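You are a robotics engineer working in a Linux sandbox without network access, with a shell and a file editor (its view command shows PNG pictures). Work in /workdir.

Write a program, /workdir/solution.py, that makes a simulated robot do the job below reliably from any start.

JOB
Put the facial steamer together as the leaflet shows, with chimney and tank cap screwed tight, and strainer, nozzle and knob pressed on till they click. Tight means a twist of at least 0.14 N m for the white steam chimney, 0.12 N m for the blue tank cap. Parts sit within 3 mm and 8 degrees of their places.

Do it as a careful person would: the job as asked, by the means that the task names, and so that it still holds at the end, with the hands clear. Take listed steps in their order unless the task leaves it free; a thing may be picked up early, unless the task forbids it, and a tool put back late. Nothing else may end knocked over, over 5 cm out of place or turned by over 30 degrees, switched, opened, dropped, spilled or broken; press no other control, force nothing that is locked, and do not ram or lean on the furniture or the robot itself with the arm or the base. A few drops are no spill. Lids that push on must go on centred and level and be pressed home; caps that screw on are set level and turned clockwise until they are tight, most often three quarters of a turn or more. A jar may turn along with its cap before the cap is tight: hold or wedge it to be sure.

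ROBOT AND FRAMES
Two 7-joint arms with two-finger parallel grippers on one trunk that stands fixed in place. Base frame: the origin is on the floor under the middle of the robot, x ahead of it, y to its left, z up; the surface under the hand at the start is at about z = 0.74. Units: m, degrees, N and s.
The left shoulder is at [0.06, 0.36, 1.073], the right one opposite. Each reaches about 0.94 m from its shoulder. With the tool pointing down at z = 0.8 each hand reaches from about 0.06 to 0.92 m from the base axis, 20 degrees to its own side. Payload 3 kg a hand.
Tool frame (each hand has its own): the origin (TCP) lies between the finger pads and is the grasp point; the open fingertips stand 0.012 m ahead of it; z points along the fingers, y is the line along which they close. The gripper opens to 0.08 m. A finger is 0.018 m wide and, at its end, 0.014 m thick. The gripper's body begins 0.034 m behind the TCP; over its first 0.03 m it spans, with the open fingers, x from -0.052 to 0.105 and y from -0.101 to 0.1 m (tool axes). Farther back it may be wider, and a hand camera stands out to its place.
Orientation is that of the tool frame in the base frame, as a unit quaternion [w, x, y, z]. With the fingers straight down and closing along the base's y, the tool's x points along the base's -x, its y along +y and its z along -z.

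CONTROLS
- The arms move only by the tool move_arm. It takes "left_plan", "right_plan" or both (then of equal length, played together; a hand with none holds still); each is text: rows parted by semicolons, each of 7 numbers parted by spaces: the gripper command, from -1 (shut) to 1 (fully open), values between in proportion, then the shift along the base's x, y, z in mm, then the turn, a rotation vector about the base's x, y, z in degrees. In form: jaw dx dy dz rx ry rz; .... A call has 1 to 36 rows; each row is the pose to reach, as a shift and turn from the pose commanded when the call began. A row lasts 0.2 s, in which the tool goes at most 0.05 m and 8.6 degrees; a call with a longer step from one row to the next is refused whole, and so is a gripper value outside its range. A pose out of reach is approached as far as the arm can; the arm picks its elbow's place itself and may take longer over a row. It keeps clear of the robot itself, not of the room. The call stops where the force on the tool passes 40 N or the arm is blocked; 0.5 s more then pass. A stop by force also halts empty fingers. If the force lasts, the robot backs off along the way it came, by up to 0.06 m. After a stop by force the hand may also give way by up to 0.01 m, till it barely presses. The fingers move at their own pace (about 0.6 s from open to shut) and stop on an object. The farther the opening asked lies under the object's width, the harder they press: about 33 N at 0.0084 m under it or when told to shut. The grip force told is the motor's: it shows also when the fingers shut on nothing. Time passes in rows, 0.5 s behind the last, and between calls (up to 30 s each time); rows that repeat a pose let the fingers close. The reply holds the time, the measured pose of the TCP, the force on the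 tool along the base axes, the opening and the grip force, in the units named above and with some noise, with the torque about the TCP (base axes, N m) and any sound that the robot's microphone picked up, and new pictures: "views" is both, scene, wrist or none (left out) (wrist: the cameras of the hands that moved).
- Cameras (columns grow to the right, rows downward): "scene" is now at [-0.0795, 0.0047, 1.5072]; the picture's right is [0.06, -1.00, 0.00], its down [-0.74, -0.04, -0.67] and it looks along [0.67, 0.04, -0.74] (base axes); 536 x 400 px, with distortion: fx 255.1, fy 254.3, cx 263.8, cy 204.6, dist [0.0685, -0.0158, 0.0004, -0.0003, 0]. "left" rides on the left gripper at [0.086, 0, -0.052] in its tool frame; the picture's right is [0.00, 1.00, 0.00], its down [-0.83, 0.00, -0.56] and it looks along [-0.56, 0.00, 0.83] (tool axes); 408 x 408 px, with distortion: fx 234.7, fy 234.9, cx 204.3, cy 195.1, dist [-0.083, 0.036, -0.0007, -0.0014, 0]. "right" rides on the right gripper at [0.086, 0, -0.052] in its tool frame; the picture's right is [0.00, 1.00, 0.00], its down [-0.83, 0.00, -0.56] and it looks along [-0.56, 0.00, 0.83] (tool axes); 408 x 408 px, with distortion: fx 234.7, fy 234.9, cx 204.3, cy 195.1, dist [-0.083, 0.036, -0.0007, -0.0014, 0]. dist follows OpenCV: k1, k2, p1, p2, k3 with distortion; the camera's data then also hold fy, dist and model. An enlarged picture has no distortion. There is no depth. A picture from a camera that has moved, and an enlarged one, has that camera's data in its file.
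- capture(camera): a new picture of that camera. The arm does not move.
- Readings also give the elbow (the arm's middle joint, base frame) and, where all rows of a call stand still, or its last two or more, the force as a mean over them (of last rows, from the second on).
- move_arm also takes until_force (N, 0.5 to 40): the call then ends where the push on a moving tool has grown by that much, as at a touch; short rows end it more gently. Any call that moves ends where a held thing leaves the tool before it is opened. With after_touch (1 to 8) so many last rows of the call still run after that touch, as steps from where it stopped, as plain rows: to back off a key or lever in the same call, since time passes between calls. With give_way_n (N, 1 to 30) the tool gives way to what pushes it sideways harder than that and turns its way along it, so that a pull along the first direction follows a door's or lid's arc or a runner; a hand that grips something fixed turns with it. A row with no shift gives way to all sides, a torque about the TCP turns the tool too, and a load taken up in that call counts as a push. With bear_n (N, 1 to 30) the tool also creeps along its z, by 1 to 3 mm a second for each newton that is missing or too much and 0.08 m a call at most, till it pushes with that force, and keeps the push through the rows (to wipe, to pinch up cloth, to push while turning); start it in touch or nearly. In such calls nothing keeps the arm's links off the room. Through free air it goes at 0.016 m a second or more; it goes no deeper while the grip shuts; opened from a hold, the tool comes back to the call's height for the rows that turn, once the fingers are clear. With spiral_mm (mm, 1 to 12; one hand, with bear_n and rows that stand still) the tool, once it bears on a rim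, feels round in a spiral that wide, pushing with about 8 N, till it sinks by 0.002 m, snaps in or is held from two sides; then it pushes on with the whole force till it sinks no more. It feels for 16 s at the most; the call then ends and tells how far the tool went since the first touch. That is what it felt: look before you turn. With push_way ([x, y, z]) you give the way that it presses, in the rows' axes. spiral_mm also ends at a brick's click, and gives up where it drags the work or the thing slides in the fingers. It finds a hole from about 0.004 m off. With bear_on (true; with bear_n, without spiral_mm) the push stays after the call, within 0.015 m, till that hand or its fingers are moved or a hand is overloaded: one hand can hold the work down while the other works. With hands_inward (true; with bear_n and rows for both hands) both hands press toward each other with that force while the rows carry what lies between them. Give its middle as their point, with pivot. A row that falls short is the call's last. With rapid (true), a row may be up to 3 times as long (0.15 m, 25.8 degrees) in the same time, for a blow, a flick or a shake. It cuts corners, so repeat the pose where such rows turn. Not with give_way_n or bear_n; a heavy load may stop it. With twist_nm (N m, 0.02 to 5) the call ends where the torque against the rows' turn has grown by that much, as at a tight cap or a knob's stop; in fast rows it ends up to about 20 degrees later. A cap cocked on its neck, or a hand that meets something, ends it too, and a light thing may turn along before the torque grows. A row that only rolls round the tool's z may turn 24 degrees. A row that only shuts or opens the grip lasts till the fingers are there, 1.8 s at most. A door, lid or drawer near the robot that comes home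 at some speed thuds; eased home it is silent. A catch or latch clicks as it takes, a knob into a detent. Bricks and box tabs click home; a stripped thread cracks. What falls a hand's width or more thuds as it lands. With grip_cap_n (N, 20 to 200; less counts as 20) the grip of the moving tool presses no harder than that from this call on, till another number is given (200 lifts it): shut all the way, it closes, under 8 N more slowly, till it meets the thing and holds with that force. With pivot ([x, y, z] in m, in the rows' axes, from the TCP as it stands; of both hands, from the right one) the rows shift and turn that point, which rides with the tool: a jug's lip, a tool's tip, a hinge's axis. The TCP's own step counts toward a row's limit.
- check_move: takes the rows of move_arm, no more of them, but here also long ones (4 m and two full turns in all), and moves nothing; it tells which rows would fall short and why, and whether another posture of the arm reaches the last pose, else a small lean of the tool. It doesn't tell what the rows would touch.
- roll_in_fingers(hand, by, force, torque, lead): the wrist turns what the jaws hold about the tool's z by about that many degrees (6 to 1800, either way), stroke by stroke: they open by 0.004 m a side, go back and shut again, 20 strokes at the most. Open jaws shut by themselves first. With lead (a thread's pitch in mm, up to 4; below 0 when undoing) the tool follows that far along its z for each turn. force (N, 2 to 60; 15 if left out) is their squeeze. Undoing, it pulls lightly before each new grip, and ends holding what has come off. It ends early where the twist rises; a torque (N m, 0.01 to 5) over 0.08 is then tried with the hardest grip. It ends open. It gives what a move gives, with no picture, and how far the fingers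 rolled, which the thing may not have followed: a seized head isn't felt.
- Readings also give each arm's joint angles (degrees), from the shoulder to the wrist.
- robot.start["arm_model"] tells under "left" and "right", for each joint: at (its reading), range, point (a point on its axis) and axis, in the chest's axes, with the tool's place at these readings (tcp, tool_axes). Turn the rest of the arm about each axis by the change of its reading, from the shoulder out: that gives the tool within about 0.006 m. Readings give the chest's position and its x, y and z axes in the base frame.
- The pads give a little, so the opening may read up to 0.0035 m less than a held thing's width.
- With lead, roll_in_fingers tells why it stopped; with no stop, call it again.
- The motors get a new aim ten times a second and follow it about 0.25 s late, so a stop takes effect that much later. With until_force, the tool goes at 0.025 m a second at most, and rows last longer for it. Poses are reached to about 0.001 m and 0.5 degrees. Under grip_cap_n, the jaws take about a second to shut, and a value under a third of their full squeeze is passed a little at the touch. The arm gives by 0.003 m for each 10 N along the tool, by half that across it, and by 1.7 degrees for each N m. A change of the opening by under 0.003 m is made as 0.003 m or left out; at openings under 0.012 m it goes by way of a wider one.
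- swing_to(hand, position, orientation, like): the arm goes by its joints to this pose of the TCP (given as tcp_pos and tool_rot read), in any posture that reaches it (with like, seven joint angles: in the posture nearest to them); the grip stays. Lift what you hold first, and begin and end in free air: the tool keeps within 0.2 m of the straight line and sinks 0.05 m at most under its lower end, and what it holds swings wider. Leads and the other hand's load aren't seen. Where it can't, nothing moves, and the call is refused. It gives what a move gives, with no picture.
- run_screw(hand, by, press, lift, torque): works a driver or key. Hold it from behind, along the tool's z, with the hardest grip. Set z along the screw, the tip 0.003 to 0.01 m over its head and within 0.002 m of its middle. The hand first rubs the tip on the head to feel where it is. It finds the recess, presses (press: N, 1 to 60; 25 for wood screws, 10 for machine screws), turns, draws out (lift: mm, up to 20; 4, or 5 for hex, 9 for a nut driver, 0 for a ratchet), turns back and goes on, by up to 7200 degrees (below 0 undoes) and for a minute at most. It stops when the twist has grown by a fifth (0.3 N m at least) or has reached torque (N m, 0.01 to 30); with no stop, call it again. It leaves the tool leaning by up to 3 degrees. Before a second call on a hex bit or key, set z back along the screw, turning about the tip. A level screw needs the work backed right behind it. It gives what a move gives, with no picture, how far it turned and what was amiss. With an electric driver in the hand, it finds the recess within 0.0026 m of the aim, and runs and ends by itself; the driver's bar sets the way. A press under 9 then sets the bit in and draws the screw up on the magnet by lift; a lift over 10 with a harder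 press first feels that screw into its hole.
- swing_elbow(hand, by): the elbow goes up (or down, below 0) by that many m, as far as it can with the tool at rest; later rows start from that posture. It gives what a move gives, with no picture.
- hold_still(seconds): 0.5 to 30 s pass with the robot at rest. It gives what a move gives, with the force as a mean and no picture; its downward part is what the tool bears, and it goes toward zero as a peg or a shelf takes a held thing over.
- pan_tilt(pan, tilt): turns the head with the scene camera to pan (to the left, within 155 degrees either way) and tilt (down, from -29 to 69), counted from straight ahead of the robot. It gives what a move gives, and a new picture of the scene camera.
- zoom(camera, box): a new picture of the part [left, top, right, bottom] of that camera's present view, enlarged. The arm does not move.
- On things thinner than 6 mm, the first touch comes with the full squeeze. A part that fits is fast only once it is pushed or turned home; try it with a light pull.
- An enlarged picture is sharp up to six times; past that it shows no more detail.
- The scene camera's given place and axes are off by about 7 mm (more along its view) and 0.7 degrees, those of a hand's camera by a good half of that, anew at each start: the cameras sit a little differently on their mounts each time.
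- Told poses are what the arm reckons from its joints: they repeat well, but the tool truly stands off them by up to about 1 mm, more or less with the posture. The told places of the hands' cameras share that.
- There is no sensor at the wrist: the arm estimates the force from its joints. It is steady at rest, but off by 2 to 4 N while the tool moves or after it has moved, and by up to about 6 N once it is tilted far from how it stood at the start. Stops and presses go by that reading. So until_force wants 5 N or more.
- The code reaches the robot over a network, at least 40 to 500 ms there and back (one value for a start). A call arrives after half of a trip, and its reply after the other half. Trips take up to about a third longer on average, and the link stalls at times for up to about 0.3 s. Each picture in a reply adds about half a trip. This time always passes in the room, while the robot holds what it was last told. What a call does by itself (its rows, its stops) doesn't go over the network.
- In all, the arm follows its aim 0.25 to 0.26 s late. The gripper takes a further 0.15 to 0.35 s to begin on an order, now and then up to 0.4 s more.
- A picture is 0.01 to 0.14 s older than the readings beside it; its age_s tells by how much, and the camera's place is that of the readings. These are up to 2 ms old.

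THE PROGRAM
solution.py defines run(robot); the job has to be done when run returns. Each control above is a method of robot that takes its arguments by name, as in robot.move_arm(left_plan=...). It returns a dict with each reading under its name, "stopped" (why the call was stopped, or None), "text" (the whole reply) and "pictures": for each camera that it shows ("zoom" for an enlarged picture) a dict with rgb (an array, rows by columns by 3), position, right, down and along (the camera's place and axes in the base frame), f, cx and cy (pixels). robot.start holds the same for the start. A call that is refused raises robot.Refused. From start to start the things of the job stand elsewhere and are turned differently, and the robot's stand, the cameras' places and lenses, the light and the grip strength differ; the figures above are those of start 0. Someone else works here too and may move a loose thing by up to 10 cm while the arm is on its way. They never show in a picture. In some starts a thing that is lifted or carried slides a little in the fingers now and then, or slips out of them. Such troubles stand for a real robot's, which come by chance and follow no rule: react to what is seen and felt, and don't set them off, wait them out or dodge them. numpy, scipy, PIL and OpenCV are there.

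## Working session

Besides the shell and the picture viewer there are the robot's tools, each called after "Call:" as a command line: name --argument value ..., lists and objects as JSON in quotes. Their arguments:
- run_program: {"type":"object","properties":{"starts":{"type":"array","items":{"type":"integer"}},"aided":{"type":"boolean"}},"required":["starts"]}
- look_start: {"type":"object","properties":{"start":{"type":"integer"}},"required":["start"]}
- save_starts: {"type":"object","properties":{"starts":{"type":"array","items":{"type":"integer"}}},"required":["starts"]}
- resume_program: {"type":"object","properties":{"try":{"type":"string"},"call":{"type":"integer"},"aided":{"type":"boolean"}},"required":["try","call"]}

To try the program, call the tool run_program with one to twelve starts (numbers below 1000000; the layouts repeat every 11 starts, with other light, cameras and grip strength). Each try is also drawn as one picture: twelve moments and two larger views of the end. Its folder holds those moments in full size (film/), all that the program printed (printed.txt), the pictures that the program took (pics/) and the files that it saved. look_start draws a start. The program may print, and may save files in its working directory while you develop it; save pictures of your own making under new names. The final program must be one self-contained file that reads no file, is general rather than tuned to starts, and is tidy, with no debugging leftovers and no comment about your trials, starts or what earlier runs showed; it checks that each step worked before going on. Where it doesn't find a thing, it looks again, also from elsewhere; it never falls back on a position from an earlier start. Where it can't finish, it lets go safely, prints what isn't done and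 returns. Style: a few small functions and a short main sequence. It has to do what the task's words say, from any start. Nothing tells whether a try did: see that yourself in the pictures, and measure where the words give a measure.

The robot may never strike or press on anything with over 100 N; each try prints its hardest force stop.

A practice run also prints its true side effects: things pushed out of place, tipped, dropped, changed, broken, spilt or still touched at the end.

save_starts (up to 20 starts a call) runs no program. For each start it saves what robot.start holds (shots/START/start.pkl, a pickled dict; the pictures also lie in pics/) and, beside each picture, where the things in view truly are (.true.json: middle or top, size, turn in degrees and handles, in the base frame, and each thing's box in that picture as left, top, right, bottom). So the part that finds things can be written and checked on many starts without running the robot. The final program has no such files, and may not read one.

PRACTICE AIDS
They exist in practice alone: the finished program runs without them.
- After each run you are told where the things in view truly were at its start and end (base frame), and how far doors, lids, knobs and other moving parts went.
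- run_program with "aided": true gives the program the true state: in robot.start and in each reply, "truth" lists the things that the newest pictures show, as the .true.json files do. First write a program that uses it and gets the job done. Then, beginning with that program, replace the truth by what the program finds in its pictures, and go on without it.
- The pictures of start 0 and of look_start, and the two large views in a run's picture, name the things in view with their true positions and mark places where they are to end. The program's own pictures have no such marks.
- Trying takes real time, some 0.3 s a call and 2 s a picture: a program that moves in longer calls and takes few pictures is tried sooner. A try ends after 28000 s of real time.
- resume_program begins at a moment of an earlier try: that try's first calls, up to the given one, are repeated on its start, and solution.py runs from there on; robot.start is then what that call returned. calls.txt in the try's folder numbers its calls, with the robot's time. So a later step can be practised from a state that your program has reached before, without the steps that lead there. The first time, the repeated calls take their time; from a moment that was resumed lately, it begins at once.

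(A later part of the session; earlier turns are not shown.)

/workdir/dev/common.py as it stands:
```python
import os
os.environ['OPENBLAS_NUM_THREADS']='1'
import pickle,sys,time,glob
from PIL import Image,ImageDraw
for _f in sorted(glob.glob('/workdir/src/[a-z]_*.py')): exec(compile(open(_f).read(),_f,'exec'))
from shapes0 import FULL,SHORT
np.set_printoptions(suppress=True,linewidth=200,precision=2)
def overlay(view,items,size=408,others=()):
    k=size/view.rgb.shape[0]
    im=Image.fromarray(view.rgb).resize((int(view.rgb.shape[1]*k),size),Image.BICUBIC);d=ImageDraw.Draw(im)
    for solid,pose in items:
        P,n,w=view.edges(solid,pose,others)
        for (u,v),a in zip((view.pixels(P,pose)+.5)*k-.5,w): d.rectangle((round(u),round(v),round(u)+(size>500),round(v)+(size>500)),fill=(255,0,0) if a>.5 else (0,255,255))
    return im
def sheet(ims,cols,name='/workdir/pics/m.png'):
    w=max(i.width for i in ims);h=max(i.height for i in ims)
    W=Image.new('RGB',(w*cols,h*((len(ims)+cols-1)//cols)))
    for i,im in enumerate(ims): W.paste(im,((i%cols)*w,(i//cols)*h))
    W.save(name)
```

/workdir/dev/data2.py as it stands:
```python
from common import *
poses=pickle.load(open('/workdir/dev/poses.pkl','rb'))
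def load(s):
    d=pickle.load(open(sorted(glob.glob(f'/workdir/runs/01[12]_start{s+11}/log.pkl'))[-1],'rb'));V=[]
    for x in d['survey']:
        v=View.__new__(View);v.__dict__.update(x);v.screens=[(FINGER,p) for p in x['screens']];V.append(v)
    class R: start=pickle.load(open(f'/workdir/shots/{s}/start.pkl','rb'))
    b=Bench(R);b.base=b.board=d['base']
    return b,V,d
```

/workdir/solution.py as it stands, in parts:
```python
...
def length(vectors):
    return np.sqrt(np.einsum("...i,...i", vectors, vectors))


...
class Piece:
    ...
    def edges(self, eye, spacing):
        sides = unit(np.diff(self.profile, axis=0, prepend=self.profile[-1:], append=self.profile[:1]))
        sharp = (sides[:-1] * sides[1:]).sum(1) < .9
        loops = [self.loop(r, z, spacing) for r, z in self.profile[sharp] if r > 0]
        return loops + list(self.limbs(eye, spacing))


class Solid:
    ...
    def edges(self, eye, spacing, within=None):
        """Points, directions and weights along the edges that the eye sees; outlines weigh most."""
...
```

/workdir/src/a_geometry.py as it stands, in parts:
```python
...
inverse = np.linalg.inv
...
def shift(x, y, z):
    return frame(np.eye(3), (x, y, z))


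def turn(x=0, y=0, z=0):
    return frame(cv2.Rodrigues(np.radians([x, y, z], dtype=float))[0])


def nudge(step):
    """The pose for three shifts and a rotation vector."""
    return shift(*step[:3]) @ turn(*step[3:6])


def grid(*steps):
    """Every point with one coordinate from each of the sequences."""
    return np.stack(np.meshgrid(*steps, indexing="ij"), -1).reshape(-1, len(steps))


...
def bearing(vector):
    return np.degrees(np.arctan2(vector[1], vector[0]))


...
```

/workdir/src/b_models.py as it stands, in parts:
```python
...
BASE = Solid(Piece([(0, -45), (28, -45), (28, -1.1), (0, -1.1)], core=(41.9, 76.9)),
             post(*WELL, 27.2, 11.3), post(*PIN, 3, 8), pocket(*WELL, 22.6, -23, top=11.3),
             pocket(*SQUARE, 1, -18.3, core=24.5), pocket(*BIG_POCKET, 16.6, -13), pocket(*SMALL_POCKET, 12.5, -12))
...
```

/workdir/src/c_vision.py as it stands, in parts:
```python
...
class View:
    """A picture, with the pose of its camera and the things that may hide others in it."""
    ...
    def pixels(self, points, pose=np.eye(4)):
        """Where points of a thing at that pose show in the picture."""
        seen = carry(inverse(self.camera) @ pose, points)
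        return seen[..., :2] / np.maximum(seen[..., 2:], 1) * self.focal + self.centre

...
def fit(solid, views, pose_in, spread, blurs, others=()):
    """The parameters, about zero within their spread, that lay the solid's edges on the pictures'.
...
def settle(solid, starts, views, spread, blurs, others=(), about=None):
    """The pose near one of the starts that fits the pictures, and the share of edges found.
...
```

View /workdir/pics/m.png

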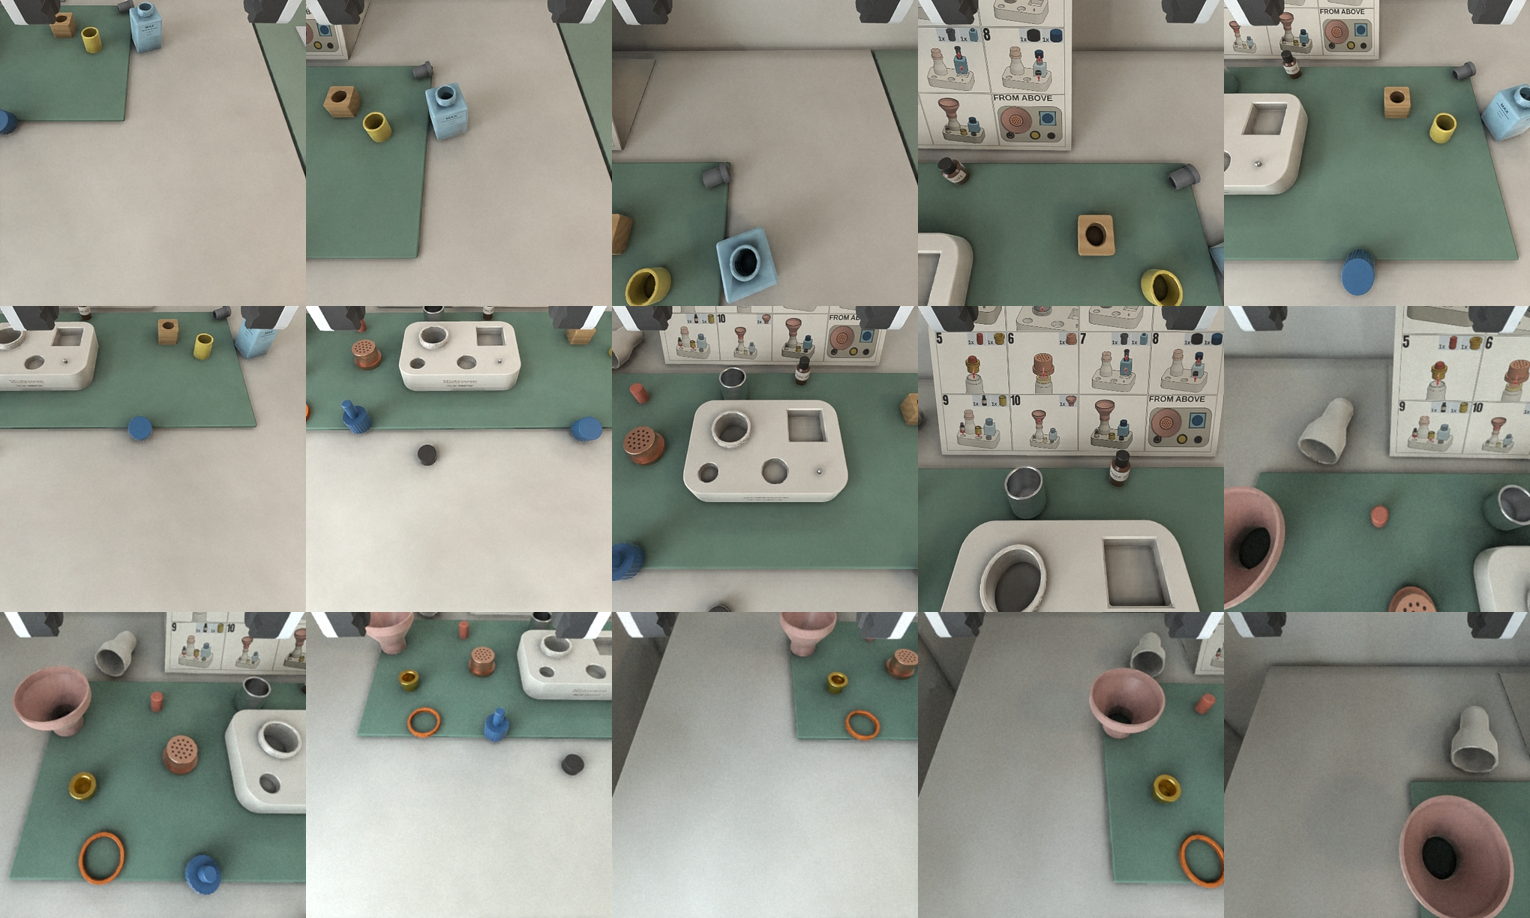

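Call:
run_program --starts '[11,12,13,15,16,17,18,19,20,21]'

```text
start 11: the program ran to its end; ended at 117 s after 58 calls; force stops 0; side effects: none; picture: runs/012_start11/film.png
truly, at the start (base frame, m): steel boiler cup middle [0.403, 0.334, 0.764], turned 167.0 degrees; blue scale filter middle [0.52, 0.454, 0.771], turned -17.0 degrees; orange seal ring middle [0.519, 0.029, 0.752], turned -22.0 degrees; gold aroma basket middle [0.471, 0.16, 0.756], turned -103.0 degrees; red aroma stone middle [0.506, 0.262, 0.765], turned 18.0 degrees; flared face hood middle [0.784, 0.331, 0.789], turned -170.0 degrees; blue water tank middle [0.751, -0.131, 0.792], turned 0.0 degrees; yellow measuring cup middle [0.635, -0.396, 0.764], turned 11.0 degrees; rose oil vial middle [0.624, -0.135, 0.776], turned -61.0 degrees; white steam chimney middle [0.747, 0.2, 0.795], turned -90.0 degrees; pink steam nozzle middle [0.569, 0.272, 0.766], turned -157.0 degrees; grey tank strainer middle [0.512, -0.316, 0.761], turned 157.0 degrees; blue tank cap middle [0.595, -0.266, 0.761], turned -115.0 degrees; black steam knob middle [0.485, -0.133, 0.754], turned 170.0 degrees; steamer base middle [0.637, 0.01, 0.776], turned -90.0 degrees; steamer board middle [0.647, 0.01, 0.761], turned -90.0 degrees
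truly, at the end (base frame, m): steel boiler cup middle [0.403, 0.334, 0.764], turned 167.0 degrees; blue scale filter middle [0.52, 0.454, 0.771], turned -17.0 degrees; orange seal ring middle [0.519, 0.029, 0.752], turned -22.0 degrees; gold aroma basket middle [0.471, 0.16, 0.756], turned -103.0 degrees; red aroma stone middle [0.506, 0.262, 0.765], turned 18.0 degrees; flared face hood middle [0.784, 0.331, 0.789], turned -170.0 degrees; blue water tank middle [0.751, -0.131, 0.792], turned 0.0 degrees; yellow measuring cup middle [0.635, -0.396, 0.764], turned 11.0 degrees; rose oil vial middle [0.624, -0.135, 0.776], turned -61.0 degrees; white steam chimney middle [0.747, 0.2, 0.795], turned -90.0 degrees; pink steam nozzle middle [0.569, 0.272, 0.766], turned -157.0 degrees; grey tank strainer middle [0.512, -0.316, 0.761], turned 157.0 degrees; blue tank cap middle [0.595, -0.266, 0.761], turned -115.0 degrees; black steam knob middle [0.485, -0.133, 0.754], turned 170.0 degrees

start 12: the program ran to its end; ended at 132 s after 58 calls; force stops 0; side effects: none; picture: runs/012_start12/film.png
truly, at the start (base frame, m): steel boiler cup middle [0.6, 0.248, 0.772], turned -163.0 degrees; blue scale filter middle [0.561, 0.422, 0.774], turned -132.0 degrees; orange seal ring middle [0.483, 0.35, 0.75], turned 66.0 degrees; gold aroma basket middle [0.76, 0.054, 0.761], turned 120.0 degrees; red aroma stone middle [0.47, 0.16, 0.75], turned -85.0 degrees; flared face hood middle [0.718, 0.288, 0.789], turned -70.0 degrees; blue water tank middle [0.517, 0.04, 0.792], turned -148.0 degrees; yellow measuring cup middle [0.708, -0.453, 0.76], turned 71.0 degrees; rose oil vial middle [0.504, -0.245, 0.776], turned -46.0 degrees; white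 steam chimney middle [0.732, 0.163, 0.775], turned -135.0 degrees; pink steam nozzle middle [0.507, 0.253, 0.766], turned 29.0 degrees; grey tank strainer middle [0.628, -0.373, 0.76], turned -102.0 degrees; blue tank cap middle [0.52, -0.094, 0.761], turned -5.0 degrees; black steam knob middle [0.51, -0.365, 0.756], turned 151.0 degrees; steamer base middle [0.637, 0.01, 0.776], turned -90.0 degrees; steamer board middle [0.647, 0.01, 0.761], turned -90.0 degrees
truly, at the end (base frame, m): steel boiler cup middle [0.6, 0.248, 0.772], turned -163.0 degrees; blue scale filter middle [0.561, 0.422, 0.774], turned -132.0 degrees; orange seal ring middle [0.483, 0.35, 0.75], turned 66.0 degrees; gold aroma basket middle [0.76, 0.054, 0.761], turned 120.0 degrees; red aroma stone middle [0.47, 0.16, 0.75], turned -85.0 degrees; flared face hood middle [0.718, 0.288, 0.789], turned -70.0 degrees; blue water tank middle [0.517, 0.04, 0.792], turned -148.0 degrees; yellow measuring cup middle [0.708, -0.453, 0.76], turned 71.0 degrees; rose oil vial middle [0.504, -0.245, 0.776], turned -46.0 degrees; white steam chimney middle [0.732, 0.163, 0.775], turned -135.0 degrees; pink steam nozzle middle [0.507, 0.253, 0.766], turned 29.0 degrees; grey tank strainer middle [0.628, -0.373, 0.76], turned -102.0 degrees; blue tank cap middle [0.52, -0.094, 0.761], turned -5.0 degrees; black steam knob middle [0.51, -0.365, 0.756], turned 151.0 degrees

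start 13: the program ran to its end; ended at 118 s after 58 calls; force stops 0; side effects: none; picture: runs/012_start13/film.png
truly, at the start (base frame, m): steel boiler cup middle [0.591, 0.323, 0.772], turned -17.0 degrees; blue scale filter middle [0.502, 0.499, 0.771], turned -95.0 degrees; orange seal ring middle [0.589, 0.494, 0.744], turned 115.0 degrees; gold aroma basket middle [0.354, 0.301, 0.753], turned 20.0 degrees; red aroma stone middle [0.713, 0.495, 0.757], turned -49.0 degrees; flared face hood middle [0.885, 0.426, 0.778], turned 151.0 degrees; blue water tank middle [0.504, -0.063, 0.792], turned 17.0 degrees; yellow measuring cup middle [0.778, -0.152, 0.768], turned -81.0 degrees; rose oil vial middle [0.539, -0.295, 0.776], turned -55.0 degrees; white steam chimney middle [0.488, 0.045, 0.77], turned 27.0 degrees; pink steam nozzle middle [0.419, 0.146, 0.758], turned 30.0 degrees; grey tank strainer middle [0.734, -0.32, 0.76], turned -110.0 degrees; blue tank cap middle [0.595, -0.097, 0.761], turned -41.0 degrees; black steam knob middle [0.742, 0.015, 0.756], turned 76.0 degrees; steamer base middle [0.637, 0.06, 0.776], turned -90.0 degrees; steamer board middle [0.647, 0.06, 0.761], turned -90.0 degrees
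truly, at the end (base frame, m): steel boiler cup middle [0.591, 0.323, 0.772], turned -17.0 degrees; blue scale filter middle [0.502, 0.499, 0.771], turned -95.0 degrees; orange seal ring middle [0.589, 0.494, 0.744], turned 115.0 degrees; gold aroma basket middle [0.354, 0.301, 0.753], turned 20.0 degrees; red aroma stone middle [0.713, 0.495, 0.757], turned -49.0 degrees; flared face hood middle [0.885, 0.426, 0.778], turned 151.0 degrees; blue water tank middle [0.504, -0.063, 0.792], turned 17.0 degrees; yellow measuring cup middle [0.778, -0.152, 0.768], turned -81.0 degrees; rose oil vial middle [0.539, -0.295, 0.776], turned -55.0 degrees; white steam chimney middle [0.488, 0.045, 0.77], turned 27.0 degrees; pink steam nozzle middle [0.419, 0.146, 0.758], turned 30.0 degrees; grey tank strainer middle [0.734, -0.32, 0.76], turned -110.0 degrees; blue tank cap middle [0.595, -0.097, 0.761], turned -41.0 degrees; black steam knob middle [0.742, 0.015, 0.756], turned 76.0 degrees

start 15: the program ran to its end; ended at 121 s after 58 calls; force stops 0; side effects: none; picture: runs/012_start15/film.png
truly, at the start (base frame, m): steel boiler cup middle [0.543, 0.261, 0.772], turned -99.0 degrees; blue scale filter middle [0.556, 0.19, 0.779], turned -50.0 degrees; orange seal ring middle [0.586, 0.416, 0.749], turned 117.0 degrees; gold aroma basket middle [0.632, 0.165, 0.761], turned 115.0 degrees; red aroma stone middle [0.652, 0.311, 0.765], turned -140.0 degrees; flared face hood middle [0.918, 0.327, 0.781], turned -54.0 degrees; blue water tank middle [0.702, -0.162, 0.792], turned 179.0 degrees; yellow measuring cup middle [0.504, 0.02, 0.756], turned 86.0 degrees; rose oil vial middle [0.851, -0.267, 0.776], turned -134.0 degrees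; white steam chimney middle [0.748, 0.257, 0.775], turned 123.0 degrees; pink steam nozzle middle [0.686, 0.44, 0.758], turned -109.0 degrees; grey tank strainer middle [0.713, -0.436, 0.757], turned -129.0 degrees; blue tank cap middle [0.451, -0.119, 0.753], turned -148.0 degrees; black steam knob middle [0.635, -0.379, 0.756], turned 63.0 degrees; steamer base middle [0.687, 0.01, 0.776], turned -90.0 degrees; steamer board middle [0.697, 0.01, 0.761], turned -90.0 degrees
truly, at the end (base frame, m): steel boiler cup middle [0.543, 0.261, 0.772], turned -99.0 degrees; blue scale filter middle [0.556, 0.19, 0.779], turned -50.0 degrees; orange seal ring middle [0.586, 0.416, 0.749], turned 117.0 degrees; gold aroma basket middle [0.632, 0.165, 0.761], turned 115.0 degrees; red aroma stone middle [0.652, 0.311, 0.765], turned -140.0 degrees; flared face hood middle [0.918, 0.327, 0.781], turned -54.0 degrees; blue water tank middle [0.702, -0.162, 0.792], turned 179.0 degrees; yellow measuring cup middle [0.504, 0.02, 0.756], turned 86.0 degrees; rose oil vial middle [0.851, -0.267, 0.776], turned -134.0 degrees; white steam chimney middle [0.748, 0.257, 0.775], turned 123.0 degrees; pink steam nozzle middle [0.686, 0.44, 0.758], turned -109.0 degrees; grey tank strainer middle [0.713, -0.436, 0.757], turned -129.0 degrees; blue tank cap middle [0.451, -0.119, 0.753], turned -148.0 degrees; black steam knob middle [0.635, -0.379, 0.756], turned 63.0 degrees

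start 16: the program ran to its end; ended at 144 s after 58 calls; force stops 0; side effects: none; picture: runs/012_start16/film.png
truly, at the start (base frame, m): steel boiler cup middle [0.553, 0.041, 0.772], turned 11.0 degrees; blue scale filter middle [0.763, 0.423, 0.779], turned 71.0 degrees; orange seal ring middle [0.571, 0.539, 0.752], turned 160.0 degrees; gold aroma basket middle [0.772, 0.331, 0.761], turned 177.0 degrees; red aroma stone middle [0.929, 0.446, 0.757], turned -32.0 degrees; flared face hood middle [0.736, 0.519, 0.789], turned 85.0 degrees; blue water tank middle [0.826, -0.171, 0.792], turned 107.0 degrees; yellow measuring cup middle [0.578, -0.111, 0.768], turned -113.0 degrees; rose oil vial middle [0.652, 0.025, 0.776], turned -60.0 degrees; white steam chimney middle [0.666, 0.332, 0.775], turned -2.0 degrees; pink steam nozzle middle [0.564, 0.259, 0.766], turned 161.0 degrees; grey tank strainer middle [0.64, -0.221, 0.76], turned -171.0 degrees; blue tank cap middle [0.656, -0.276, 0.753], turned -66.0 degrees; black steam knob middle [0.787, 0.282, 0.756], turned 106.0 degrees; steamer base middle [0.687, 0.16, 0.776], turned -90.0 degrees; steamer board middle [0.697, 0.16, 0.761], turned -90.0 degrees
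truly, at the end (base frame, m): steel boiler cup middle [0.553, 0.041, 0.772], turned 11.0 degrees; blue scale filter middle [0.763, 0.423, 0.779], turned 71.0 degrees; orange seal ring middle [0.571, 0.539, 0.752], turned 160.0 degrees; gold aroma basket middle [0.772, 0.331, 0.761], turned 177.0 degrees; red aroma stone middle [0.929, 0.446, 0.757], turned -32.0 degrees; flared face hood middle [0.736, 0.519, 0.789], turned 85.0 degrees; blue water tank middle [0.826, -0.171, 0.792], turned 107.0 degrees; yellow measuring cup middle [0.578, -0.111, 0.768], turned -113.0 degrees; rose oil vial middle [0.652, 0.025, 0.776], turned -60.0 degrees; white steam chimney middle [0.666, 0.332, 0.775], turned -2.0 degrees; pink steam nozzle middle [0.564, 0.259, 0.766], turned 161.0 degrees; grey tank strainer middle [0.64, -0.221, 0.76], turned -171.0 degrees; blue tank cap middle [0.656, -0.276, 0.753], turned -66.0 degrees; black steam knob middle [0.787, 0.282, 0.756], turned 106.0 degrees

start 17: the program ran to its end; ended at 122 s after 58 calls; force stops 0; side effects: none; picture: runs/012_start17/film.png
truly, at the start (base frame, m): steel boiler cup middle [0.568, 0.192, 0.772], turned -23.0 degrees; blue scale filter middle [0.677, 0.156, 0.779], turned -78.0 degrees; orange seal ring middle [0.666, 0.321, 0.752], turned -175.0 degrees; gold aroma basket middle [0.544, 0.04, 0.761], turned 124.0 degrees; red aroma stone middle [0.788, 0.075, 0.765], turned -13.0 degrees; flared face hood middle [0.541, 0.414, 0.785], turned -46.0 degrees; blue water tank middle [0.547, -0.32, 0.792], turned 145.0 degrees; yellow measuring cup middle [0.87, -0.286, 0.763], turned 120.0 degrees; rose oil vial middle [0.475, -0.11, 0.768], turned -7.0 degrees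; white steam chimney middle [0.834, 0.412, 0.772], turned 74.0 degrees; pink steam nozzle middle [0.521, 0.275, 0.762], turned 100.0 degrees; grey tank strainer middle [0.694, -0.17, 0.761], turned -2.0 degrees; blue tank cap middle [0.795, -0.05, 0.761], turned 35.0 degrees; black steam knob middle [0.715, -0.388, 0.754], turned 127.0 degrees; steamer base middle [0.687, 0.01, 0.776], turned -90.0 degrees; steamer board middle [0.697, 0.01, 0.761], turned -90.0 degrees
truly, at the end (base frame, m): steel boiler cup middle [0.568, 0.192, 0.772], turned -23.0 degrees; blue scale filter middle [0.677, 0.156, 0.779], turned -78.0 degrees; orange seal ring middle [0.666, 0.321, 0.752], turned -175.0 degrees; gold aroma basket middle [0.544, 0.04, 0.761], turned 124.0 degrees; red aroma stone middle [0.788, 0.075, 0.765], turned -13.0 degrees; flared face hood middle [0.541, 0.414, 0.785], turned -46.0 degrees; blue water tank middle [0.547, -0.32, 0.792], turned 145.0 degrees; yellow measuring cup middle [0.87, -0.286, 0.763], turned 120.0 degrees; rose oil vial middle [0.475, -0.11, 0.768], turned -7.0 degrees; white steam chimney middle [0.834, 0.412, 0.772], turned 74.0 degrees; pink steam nozzle middle [0.521, 0.275, 0.762], turned 100.0 degrees; grey tank strainer middle [0.694, -0.17, 0.761], turned -2.0 degrees; blue tank cap middle [0.795, -0.05, 0.761], turned 35.0 degrees; black steam knob middle [0.715, -0.388, 0.754], turned 127.0 degrees

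start 18: the program ran to its end; ended at 124 s after 58 calls; force stops 0; side effects: none; picture: runs/012_start18/film.png
truly, at the start (base frame, m): steel boiler cup middle [0.48, 0.276, 0.77], turned 10.0 degrees; blue scale filter middle [0.658, 0.352, 0.771], turned 29.0 degrees; orange seal ring middle [0.514, 0.073, 0.752], turned -29.0 degrees; gold aroma basket middle [0.766, 0.016, 0.761], turned 14.0 degrees; red aroma stone middle [0.519, 0.141, 0.765], turned -79.0 degrees; flared face hood middle [0.795, 0.222, 0.789], turned 113.0 degrees; blue water tank middle [0.76, -0.063, 0.792], turned -39.0 degrees; yellow measuring cup middle [0.59, -0.266, 0.768], turned -55.0 degrees; rose oil vial middle [0.587, -0.524, 0.768], turned -31.0 degrees; white steam chimney middle [0.634, 0.224, 0.775], turned 126.0 degrees; pink steam nozzle middle [0.651, 0.112, 0.766], turned -34.0 degrees; grey tank strainer middle [0.746, -0.382, 0.761], turned -28.0 degrees; blue tank cap middle [0.672, -0.494, 0.758], turned 80.0 degrees; black steam knob middle [0.735, -0.296, 0.756], turned 159.0 degrees; steamer base middle [0.637, -0.09, 0.776], turned -90.0 degrees; steamer board middle [0.647, -0.09, 0.761], turned -90.0 degrees
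truly, at the end (base frame, m): steel boiler cup middle [0.48, 0.276, 0.77], turned 10.0 degrees; blue scale filter middle [0.658, 0.352, 0.771], turned 29.0 degrees; orange seal ring middle [0.514, 0.073, 0.752], turned -29.0 degrees; gold aroma basket middle [0.766, 0.016, 0.761], turned 14.0 degrees; red aroma stone middle [0.519, 0.141, 0.765], turned -79.0 degrees; flared face hood middle [0.795, 0.222, 0.789], turned 113.0 degrees; blue water tank middle [0.76, -0.063, 0.792], turned -39.0 degrees; yellow measuring cup middle [0.59, -0.266, 0.768], turned -55.0 degrees; rose oil vial middle [0.587, -0.524, 0.768], turned -31.0 degrees; white steam chimney middle [0.634, 0.224, 0.775], turned 126.0 degrees; pink steam nozzle middle [0.651, 0.112, 0.766], turned -34.0 degrees; grey tank strainer middle [0.746, -0.382, 0.761], turned -28.0 degrees; blue tank cap middle [0.672, -0.494, 0.758], turned 80.0 degrees; black steam knob middle [0.735, -0.296, 0.756], turned 159.0 degrees

start 19: the program ran to its end; ended at 120 s after 58 calls; force stops 0; side effects: none; picture: runs/012_start19/film.png
truly, at the start (base frame, m): steel boiler cup middle [0.68, 0.257, 0.772], turned -23.0 degrees; blue scale filter middle [0.498, 0.171, 0.758], turned 96.0 degrees; orange seal ring middle [0.529, 0.247, 0.749], turned -97.0 degrees; gold aroma basket middle [0.822, 0.155, 0.761], turned -168.0 degrees; red aroma stone middle [0.57, 0.478, 0.765], turned 90.0 degrees; flared face hood middle [0.851, 0.447, 0.789], turned 102.0 degrees; blue water tank middle [0.579, -0.245, 0.792], turned -50.0 degrees; yellow measuring cup middle [0.569, -0.159, 0.768], turned 66.0 degrees; rose oil vial middle [0.576, -0.007, 0.776], turned -136.0 degrees;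 white steam chimney middle [0.697, 0.464, 0.775], turned 4.0 degrees; pink steam nozzle middle [0.429, 0.272, 0.758], turned -106.0 degrees; grey tank strainer middle [0.833, -0.087, 0.76], turned -17.0 degrees; blue tank cap middle [0.717, -0.278, 0.761], turned 101.0 degrees; black steam knob middle [0.843, -0.254, 0.756], turned 20.0 degrees; steamer base middle [0.687, 0.11, 0.776], turned -90.0 degrees; steamer board middle [0.697, 0.11, 0.761], turned -90.0 degrees
truly, at the end (base frame, m): steel boiler cup middle [0.68, 0.257, 0.772], turned -23.0 degrees; blue scale filter middle [0.498, 0.171, 0.758], turned 96.0 degrees; orange seal ring middle [0.529, 0.247, 0.749], turned -97.0 degrees; gold aroma basket middle [0.822, 0.155, 0.761], turned -168.0 degrees; red aroma stone middle [0.57, 0.478, 0.765], turned 90.0 degrees; flared face hood middle [0.851, 0.447, 0.789], turned 102.0 degrees; blue water tank middle [0.579, -0.245, 0.792], turned -50.0 degrees; yellow measuring cup middle [0.569, -0.159, 0.768], turned 66.0 degrees; rose oil vial middle [0.576, -0.007, 0.776], turned -136.0 degrees; white steam chimney middle [0.697, 0.464, 0.775], turned 4.0 degrees; pink steam nozzle middle [0.429, 0.272, 0.758], turned -106.0 degrees; grey tank strainer middle [0.833, -0.087, 0.76], turned -17.0 degrees; blue tank cap middle [0.717, -0.278, 0.761], turned 101.0 degrees; black steam knob middle [0.843, -0.254, 0.756], turned 20.0 degrees

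start 20: the program ran to its end; ended at 123 s after 58 calls; force stops 0; side effects: none; picture: runs/012_start20/film.png
truly, at the start (base frame, m): steel boiler cup middle [0.53, 0.309, 0.77], turned -169.0 degrees; blue scale filter middle [0.648, 0.43, 0.779], turned -70.0 degrees; orange seal ring middle [0.546, 0.493, 0.752], turned -91.0 degrees; gold aroma basket middle [0.672, 0.36, 0.761], turned -113.0 degrees; red aroma stone middle [0.705, 0.572, 0.757], turned -111.0 degrees; flared face hood middle [0.817, 0.502, 0.789], turned 61.0 degrees; blue water tank middle [0.65, -0.245, 0.79], turned 46.0 degrees; yellow measuring cup middle [0.565, -0.159, 0.768], turned 121.0 degrees; rose oil vial middle [0.664, 0.0, 0.776], turned 36.0 degrees; white steam chimney middle [0.755, 0.334, 0.775], turned 104.0 degrees; pink steam nozzle middle [0.816, 0.167, 0.766], turned -94.0 degrees; grey tank strainer middle [0.796, 0.078, 0.761], turned 51.0 degrees; blue tank cap middle [0.795, -0.145, 0.761], turned -15.0 degrees; black steam knob middle [0.812, -0.236, 0.755], turned 171.0 degrees; steamer base middle [0.687, 0.16, 0.776], turned -90.0 degrees; steamer board middle [0.697, 0.16, 0.761], turned -90.0 degrees
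truly, at the end (base frame, m): steel boiler cup middle [0.53, 0.309, 0.77], turned -169.0 degrees; blue scale filter middle [0.648, 0.43, 0.779], turned -70.0 degrees; orange seal ring middle [0.546, 0.493, 0.752], turned -91.0 degrees; gold aroma basket middle [0.672, 0.36, 0.761], turned -113.0 degrees; red aroma stone middle [0.705, 0.572, 0.757], turned -111.0 degrees; flared face hood middle [0.817, 0.502, 0.789], turned 61.0 degrees; blue water tank middle [0.65, -0.245, 0.79], turned 46.0 degrees; yellow measuring cup middle [0.565, -0.159, 0.768], turned 121.0 degrees; rose oil vial middle [0.664, 0.0, 0.776], turned 36.0 degrees; white steam chimney middle [0.755, 0.334, 0.775], turned 104.0 degrees; pink steam nozzle middle [0.816, 0.167, 0.766], turned -94.0 degrees; grey tank strainer middle [0.796, 0.078, 0.761], turned 51.0 degrees; blue tank cap middle [0.795, -0.145, 0.761], turned -15.0 degrees; black steam knob middle [0.812, -0.236, 0.755], turned 171.0 degrees

start 21: the program ran to its end; ended at 143 s after 58 calls; force stops 0; side effects: none; picture: runs/012_start21/film.png
truly, at the start (base frame, m): steel boiler cup middle [0.59, 0.223, 0.772], turned 115.0 degrees; blue scale filter middle [0.409, 0.078, 0.771], turned -125.0 degrees; orange seal ring middle [0.598, 0.458, 0.744], turned 49.0 degrees; gold aroma basket middle [0.462, 0.296, 0.756], turned 108.0 degrees; red aroma stone middle [0.668, 0.284, 0.765], turned -153.0 degrees; flared face hood middle [0.88, 0.341, 0.779], turned -154.0 degrees; blue water tank middle [0.779, -0.249, 0.792], turned -20.0 degrees; yellow measuring cup middle [0.476, -0.168, 0.764], turned -176.0 degrees; rose oil vial middle [0.623, -0.26, 0.776], turned 105.0 degrees;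 white steam chimney middle [0.747, 0.2, 0.795], turned -90.0 degrees; pink steam nozzle middle [0.58, 0.361, 0.766], turned -162.0 degrees; grey tank strainer middle [0.895, -0.291, 0.753], turned 13.0 degrees; blue tank cap middle [0.876, -0.394, 0.753], turned -142.0 degrees; black steam knob middle [0.564, -0.215, 0.756], turned -167.0 degrees; steamer base middle [0.637, 0.01, 0.776], turned -90.0 degrees; steamer board middle [0.647, 0.01, 0.761], turned -90.0 degrees
truly, at the end (base frame, m): steel boiler cup middle [0.59, 0.223, 0.772], turned 115.0 degrees; blue scale filter middle [0.409, 0.078, 0.771], turned -125.0 degrees; orange seal ring middle [0.598, 0.458, 0.744], turned 49.0 degrees; gold aroma basket middle [0.462, 0.296, 0.756], turned 108.0 degrees; red aroma stone middle [0.668, 0.284, 0.765], turned -153.0 degrees; flared face hood middle [0.88, 0.341, 0.779], turned -154.0 degrees; blue water tank middle [0.779, -0.249, 0.792], turned -20.0 degrees; yellow measuring cup middle [0.476, -0.168, 0.764], turned -176.0 degrees; rose oil vial middle [0.623, -0.26, 0.776], turned 105.0 degrees; white steam chimney middle [0.747, 0.2, 0.795], turned -90.0 degrees; pink steam nozzle middle [0.58, 0.361, 0.766], turned -162.0 degrees; grey tank strainer middle [0.895, -0.291, 0.753], turned 13.0 degrees; blue tank cap middle [0.876, -0.394, 0.753], turned -142.0 degrees; black steam knob middle [0.564, -0.215, 0.756], turned -167.0 degrees
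```

```bash
cd /workdir
for s in 11 12 13 15 16 17 18 19 20 21; do echo $s $(grep -E "left|right" runs/012_start$s/out.txt | sed -E 's/\] (-?[0-9]+\.[0-9]{2})[0-9e-]* \[.*/] \1/'); done
cd dev; cat > t.py <<'E'
from data2 import *
ims=[]
for s in (3,0):
    b,V,d=load(s)
    # rectify onto nominal leaflet plane
    P=b.board@shift(178,0,-53)@turn(y=-71)
    for v in (V[3],V[8],V[9]):
        G=grid(np.arange(180,-30,-.8),np.arange(260,-260,-.8),[0.]);px=v.pixels(G,P).reshape(263,-1,2).astype(np.float32)
        ims.append(Image.fromarray(cv2.remap(v.rgb,px,None,cv2.INTER_CUBIC)))
sheet(ims,3)
E
python3 t.py
```

```text
11 left [636.65 10.38 792.51] 0.14 right [636.31 10.06 792.63] -0.35
12 left [637.12 9.78 792.87] 0.19 right [636.82 10.94 793.16] -0.40
13 left [635.6 60.64 793.54] -0.48 right [636.29 60.76 792.48] -0.55
15 left [686.2 10.03 792.65] 0.41 right [686.21 9.81 791.81] -0.24
16 left [686.45 159.99 792.96] -0.08 right [685.07 160.61 793.43] -0.73
17 left [685.66 10.42 792.23] 0.04 right [686.66 10.68 793.21] -0.15
18 left [636.88 -89.75 793.05] -0.11 right [637.31 -90.26 792.82] -0.03
19 left [684.61 110.11 794.91] -1.34 right [687.59 111.37 793.59] 0.18
20 left [686.67 160.05 792.24] 0.16 right [687.73 160.25 793.89] -0.12
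21 left [636.88 9.76 792.92] 0.09 right [637.67 9.76 793.33] -0.58
```

View /workdir/pics/m.png

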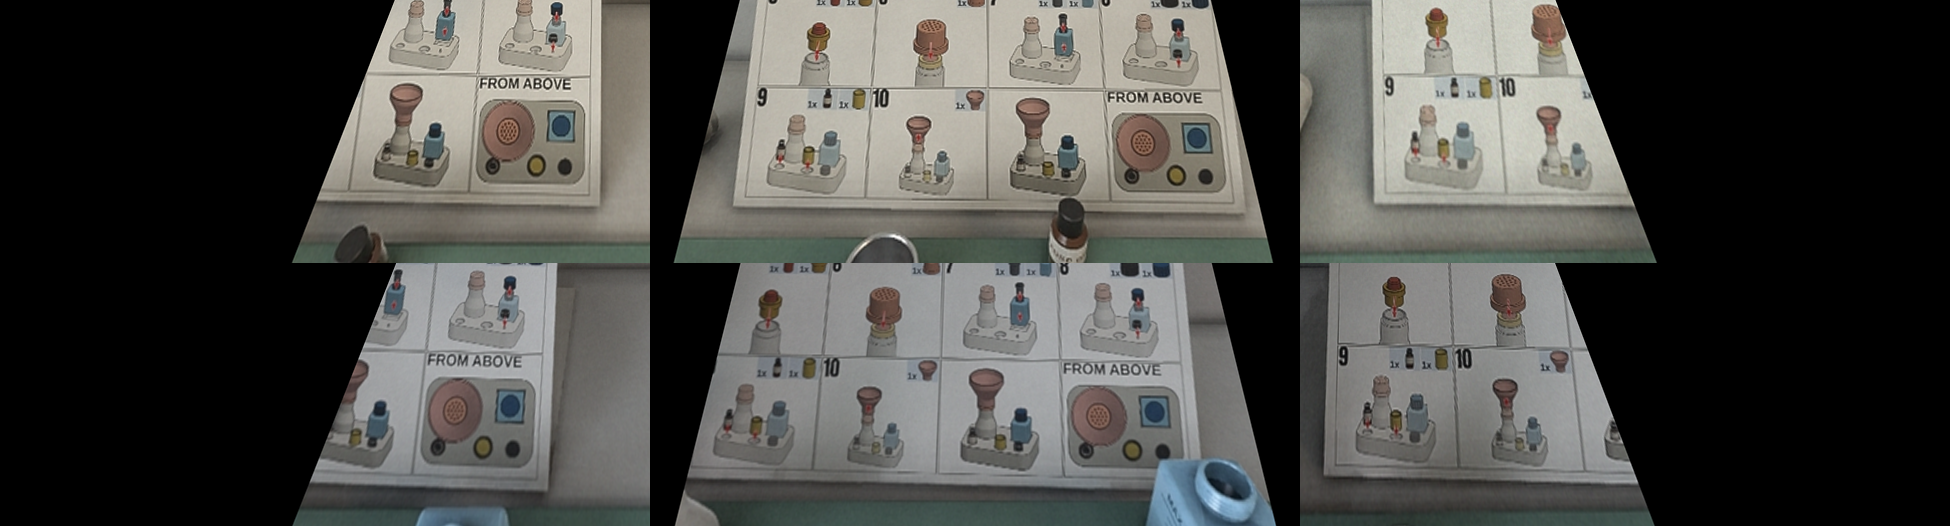

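```bash
cd /workdir/dev; cat > t.py <<'E'
from data2 import *
ims=[]
cal=pickle.load(open('cal.pkl','rb'))
print('old yaw',[(round(bearing(cal[s]['baseleft'][:,0]),2).item(),round(bearing(cal[s]['baseright'][:,0]),2).item()) for s in range(11)])
for s,side in ((8,0),(5,1),(2,0)):
    b,V,d=load(s);vs=[View(p) for p in d['scene'][1+5*side:6+5*side]]
    start=shift(*cal[s]['baseleft'][:2,3].round(),793)
    def base_in(values, view):
        return view.told @ inverse(view.told @ nudge(values[4:])) @ start @ shift(*values[:3]) @ turn(z=values[3])
    x,sh=fit(BASE,vs,base_in,(5,5,5,2,5,5,5,.5,.5,.5),(6,4,3,2,1.5,1,.7,.5,.5,.5,.5))
    print(s,side,x,sh);B=start@shift(*x[:3])@turn(z=x[3])
    for v in vs:
        v.camera=v.told@nudge(x[4:])
        y,sh2=fit(BASE,[v],lambda y,v:B@nudge([*y[:3],0,0,y[3]]),[3,3,3,1],(2,1,.6,.4));print('   ',y,round(sh2,2),v.told[:3,3]-B[:3,3],v.told[:3,2])
        if s!=2: ims.append(overlay(v,[(BASE,B)],380))
sheet(ims,5)
E
python3 t.py
```

```text
old yaw [(0.0, -0.27), (-0.02, 0.06), (0.05, -0.13), (-0.06, -0.09), (-0.04, -0.1), (-0.07, -0.41), (-0.06, -0.16), (-0.3, -0.09), (0.07, 0.04), (0.06, 0.02), (-0.19, -0.03)]
8 0 [0. 0. 0. 0. 0. 0. 0. 0. 0. 0.] 0.0
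5 1 [0. 0. 0. 0. 0. 0. 0. 0. 0. 0.] 0.0
2 0 [0. 0. 0. 0. 0. 0. 0. 0. 0. 0.] 0.0Traceback (most recent call last):
  File "/workdir/dev/t.py", line 16, in <module>
    sheet(ims,5)
    ~~~~~^^^^^^^
  File "/workdir/dev/common.py", line 16, in sheet
    w=max(i.width for i in ims);h=max(i.height for i in ims)
ValueError: max() iterable argument is empty
```

View /workdir/pics/m.png

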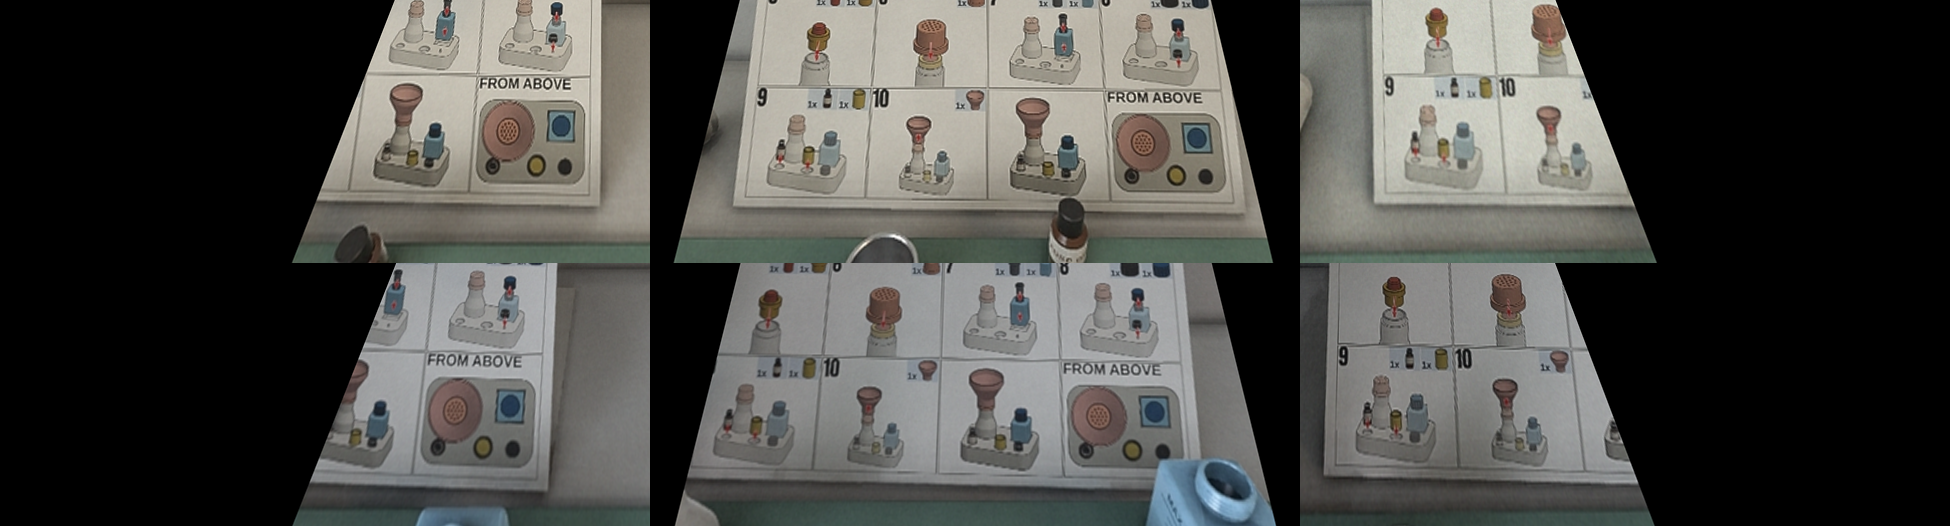

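```bash
cd /workdir/dev; cat > t.py <<'E'
from common import *
cal=pickle.load(open('cal.pkl','rb'));rng=np.random.default_rng(int(sys.argv[1]))
for s in map(int,sys.argv[2:]):
    d=pickle.load(open(f'../runs/006_start{s}/log.pkl','rb'))
    b=[t for t in d['start']['truth'] if t['name']=='steamer base'][0]['centre'];B=shift(b[0]*1000,b[1]*1000,793)
    for side in('left','right'):
        vs=[View(l['pic']) for l in d['log'] if l['tag']=='base' and l['side']==side];row=''
        for sub,blurs in (([0,1,2,3,4,5],(6,4,3,2,1.5,1,.7,.5,.5)),([1,0,2,4,5],(6,4,3,2,1.5,1,.7,.5,.5)),([1,0,2,4,5],(6,4,3,2,2,1.5,1.5,1,1,1,.7,.7,.5,.5))):
            start=settle(BASE,[B@shift(*rng.normal(0,8,2),0)],vs[1:2],(25,25,3,.1,.1,4),(14,10,7,5,3,2))[0]
            def base_in(values, view):
                return view.told @ inverse(view.told @ nudge(values[4:])) @ start @ shift(*values[:3]) @ turn(z=values[3])
            x,sh=fit(BASE,[vs[i] for i in sub],base_in,(5,5,5,2,5,5,5,.5,.5,.5),blurs)
            P=start@shift(*x[:3])@turn(z=x[3]);row+=' | %s %.2f %.2f'%((P-B)[:3,3].round(1),bearing(P[:,0]),sh)
        print(s,side[0],row)
E
(python3 t.py 0 2 5 8 > a.txt & python3 t.py 1 4 10 > b.txt; wait); cat a.txt b.txt
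```

```text
2 l  | [0.2 0.3 0.3] 0.05 0.72 | [0.2 0.3 0.1] 0.15 0.70 | [0.2 0.3 0.1] 0.15 0.70
2 r  | [ 0.6 -0.3 -0. ] -0.11 0.72 | [ 0.6 -0.2 -0.7] 0.06 0.73 | [ 0.6 -0.2 -0.7] 0.06 0.73
5 l  | [-0.4 -0.4  0.1] -0.07 0.79 | [-0.3 -0.4  0.2] -0.25 0.79 | [-0.3 -0.4  0.2] -0.25 0.79
5 r  | [-0.8 -0.4 -0.6] -0.42 0.82 | [-0.7 -0.5 -0.2] -0.46 0.82 | [-0.7 -0.5 -0.2] -0.46 0.82
8 l  | [-0.7  0.  -0.5] 0.05 0.77 | [-0.7  0.  -0.6] 0.03 0.76 | [-0.7  0.  -0.6] 0.03 0.76
8 r  | [-0.   1.9  0.1] 0.02 0.74 | [ 0.   2.  -0.3] 0.24 0.72 | [ 0.   2.  -0.2] 0.29 0.72
4 l  | [-0.   0.2 -0.3] -0.05 0.72 | [-0.1  0.2 -0.7] -0.03 0.71 | [-0.1  0.2 -0.7] -0.03 0.71
4 r  | [-0.6 -1.1  0.1] -0.10 0.73 | [-0.7 -1.  -0.6] -0.17 0.74 | [-0.7 -1.  -0.6] -0.17 0.74
10 l  | [0.6 1.1 0.1] -0.20 0.76 | [ 0.5  1.  -0.3] -0.01 0.76 | [ 0.5  1.  -0.3] -0.01 0.76
10 r  | [-0.9 -0.   0.3] -0.01 0.75 | [-1.   0.  -0.3] -0.17 0.75 | [-1.   0.  -0.3] -0.17 0.75
```

```bash
cd /workdir/dev; cat > t.py <<'E'
from data2 import *
for s in (8,5,2):
    b,V,d=load(s);row=[]
    for v in V:
        a,c=[p for _,p in v.screens];tool=a.copy();tool[:3,3]=(a[:3,3]+c[:3,3])/2
        E=inverse(tool@b.arms[0].mount)@v.told
        row.append('%.1f/%.2f'%(length(E[:3,3]),np.degrees(Rotation.from_matrix(E[:3,:3]).magnitude())))
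    print(s,*row)
    row=[]
    for v in V:
        if len(v.edges(BASE,b.base)[0])>100:
            y,sh=fit(BASE,[v],lambda y,v:b.base@nudge([*y[:3],0,0,y[3]]),[3,3,3,1],(3,2,1,.6,.4));row.append('%s'%y.round(1))
    print('   ',*row)
E
python3 t.py; grep -n "def run" -A32 ../runs/006_start0/solution.py | grep -n -i -E "base|swing|move" | head; grep -c . ../runs/012_start19/calls.txt; ls ../runs/012_start19/pics | head -12
```

```text
8 0.9/0.31 0.6/0.19 0.5/0.16 0.7/0.23 0.8/0.14 0.6/0.22 0.2/0.17 0.3/0.23 0.2/0.22 0.4/0.17 0.2/0.17 0.3/0.16 0.4/0.22 0.4/0.17 0.3/0.30
    [ 0.3  0.4 -0.8 -0.5] [ 1.3  1.2 -1.8 -0.4] [ 0.8 -3.  -1.  -0.9] [-3.  -3.2  1.  -1.4] [-3.7  2.4  0.6 -1.4] [-6.1 -5.5  1.3 -1.1] [-1.2  2.4  0.4 -1.4]
5 0.9/0.20 1.0/0.08 1.3/0.13 1.3/0.17 1.1/0.20 1.1/0.11 0.4/0.12 0.4/0.10 0.4/0.18 0.5/0.21 0.3/0.18 0.4/0.14 0.5/0.22 0.8/0.18 0.7/0.21
    [ 3.4  0.4 -1.9 -0.2] [ 4.6 -2.4 -3.4 -0. ] [ 2.1 -0.4 -1.5  0.4] [ 1.6 -0.3 -0.8  0.6] [ 1.2 -0.4 -0.4  0.7] [ 1.8 -1.1 -3.   0.8] [ 2.9 -1.6 -3.5  0.6]
2 1.4/0.28 1.0/0.18 1.1/0.20 1.1/0.18 1.5/0.28 1.5/0.24 0.7/0.20 0.8/0.17 0.7/0.21 1.0/0.19 0.5/0.17 0.7/0.21 0.8/0.23 0.8/0.19 0.5/0.16
    [ 2.8 -0.  -1.6 -0.4] [ 3.4 -2.2 -2.4 -0.1] [-0.2 -4.  -0.1  0.2] [-0.7 -1.1  0.8  0. ] [-1.1  1.1  1.1  0.1] [-1.7 -3.   0.1  0.4] [-0.4 -6.4  0.2  0.1]
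4:56-    b=np.array(T['steamer base']['centre']);b[2]=.785
12:64-            shot(robot,A,b,d*6.3,'base')
58
000_left.json
000_left.png
000_right.json
000_right.png
000_scene.json
000_scene.png
004_scene.json
004_scene.png
005_zoom.json
005_zoom.png
008_zoom.json
008_zoom.png
```

```bash
cd /workdir/dev; cat >> data2.py <<'E'
import json
def pics_of(run):
    out=[]
    for f in sorted(glob.glob(f'/workdir/runs/{run}/pics/*_zoom.json')):
        j=json.load(open(f));j['rgb']=np.array(Image.open(f[:-4]+'png').convert('RGB'));out.append(j)
    return out
E
cat > t.py <<'E'
from data2 import *
ims=[]
cal=pickle.load(open('cal.pkl','rb'))
for s,side in ((8,0),(5,1)):
    P=pics_of(f'012_start{s+11}');vs=[View(p) for p in P[1+5*side:6+5*side]]
    start=shift(*cal[s]['baseleft'][:2,3].round(),793)
    def base_in(values, view):
        return view.told @ inverse(view.told @ nudge(values[4:])) @ start @ shift(*values[:3]) @ turn(z=values[3])
    x,sh=fit(BASE,vs,base_in,(5,5,5,2,5,5,5,.5,.5,.5),(6,4,3,2,1.5,1,.7,.5,.5,.5,.5))
    print(s,side,x,sh);B=start@shift(*x[:3])@turn(z=x[3])
    for v,p in zip(vs,P[1+5*side:]):
        v.camera=v.told@nudge(x[4:])
        y,sh2=fit(BASE,[v],lambda y,v:B@nudge([*y[:3],0,0,y[3]]),[3,3,3,1],(2,1,.6,.4));print('   ',y,round(sh2,2),v.told[:3,3]-B[:3,3],v.told[:3,2],p.get('age_s'))
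        ims.append(overlay(v,[(BASE,B)],380))
sheet(ims,5)
E
python3 t.py
```

```text
8 0 [-1.38  0.12  1.92 -1.33  4.97  3.26 -5.16 -0.09 -1.5   1.21] 0.7286822746420691
    [ 0.04 -0.24  0.14  0.04] 0.83 [-92.12  13.88 247.88] [ 0.56  0.   -0.83] 0.043
    [ 0.33  1.42 -0.85 -0.06] 0.78 [-214.42   12.28  198.28] [ 0.87  0.   -0.49] 0.033
    [-0.1  -0.42  0.32 -0.06] 0.84 [ -68.22 -120.52  244.18] [ 0.35  0.6  -0.72] 0.042
    [-0.06  0.41  0.62 -0.09] 0.82 [-65.92 221.88 184.78] [ 0.31 -0.83 -0.47] 0.048
    [-0.16  0.07 -0.34  0.11] 0.81 [ 78.58  70.18 220.48] [-0.43 -0.36 -0.83] 0.023
5 1 [-1.94  0.62  0.45 -0.69  0.4   4.1  -6.24 -0.21 -0.7   0.14] 0.7815655920785737
    [ 0.23  0.07 -0.53 -0.05] 0.82 [-161.46   -0.52  216.15] [ 0.76 -0.   -0.66] 0.039
    [ 0.27 -0.13 -0.36 -0.03] 0.75 [-191.86 -112.62  200.25] [ 0.75  0.44 -0.49] 0.019
    [ 0.16  0.05 -0.44  0.04] 0.85 [-152.26   -0.52  246.25] [ 0.69  0.   -0.72] 0.031
    [-0.25 -0.11  0.44 -0.08] 0.75 [ -75.36 -210.12  185.95] [ 0.31  0.83 -0.47] 0.04
    [-0.   -0.17  0.54  0.03] 0.83 [ -24.26 -143.12  191.55] [ 0.13  0.75 -0.65] 0.032
```

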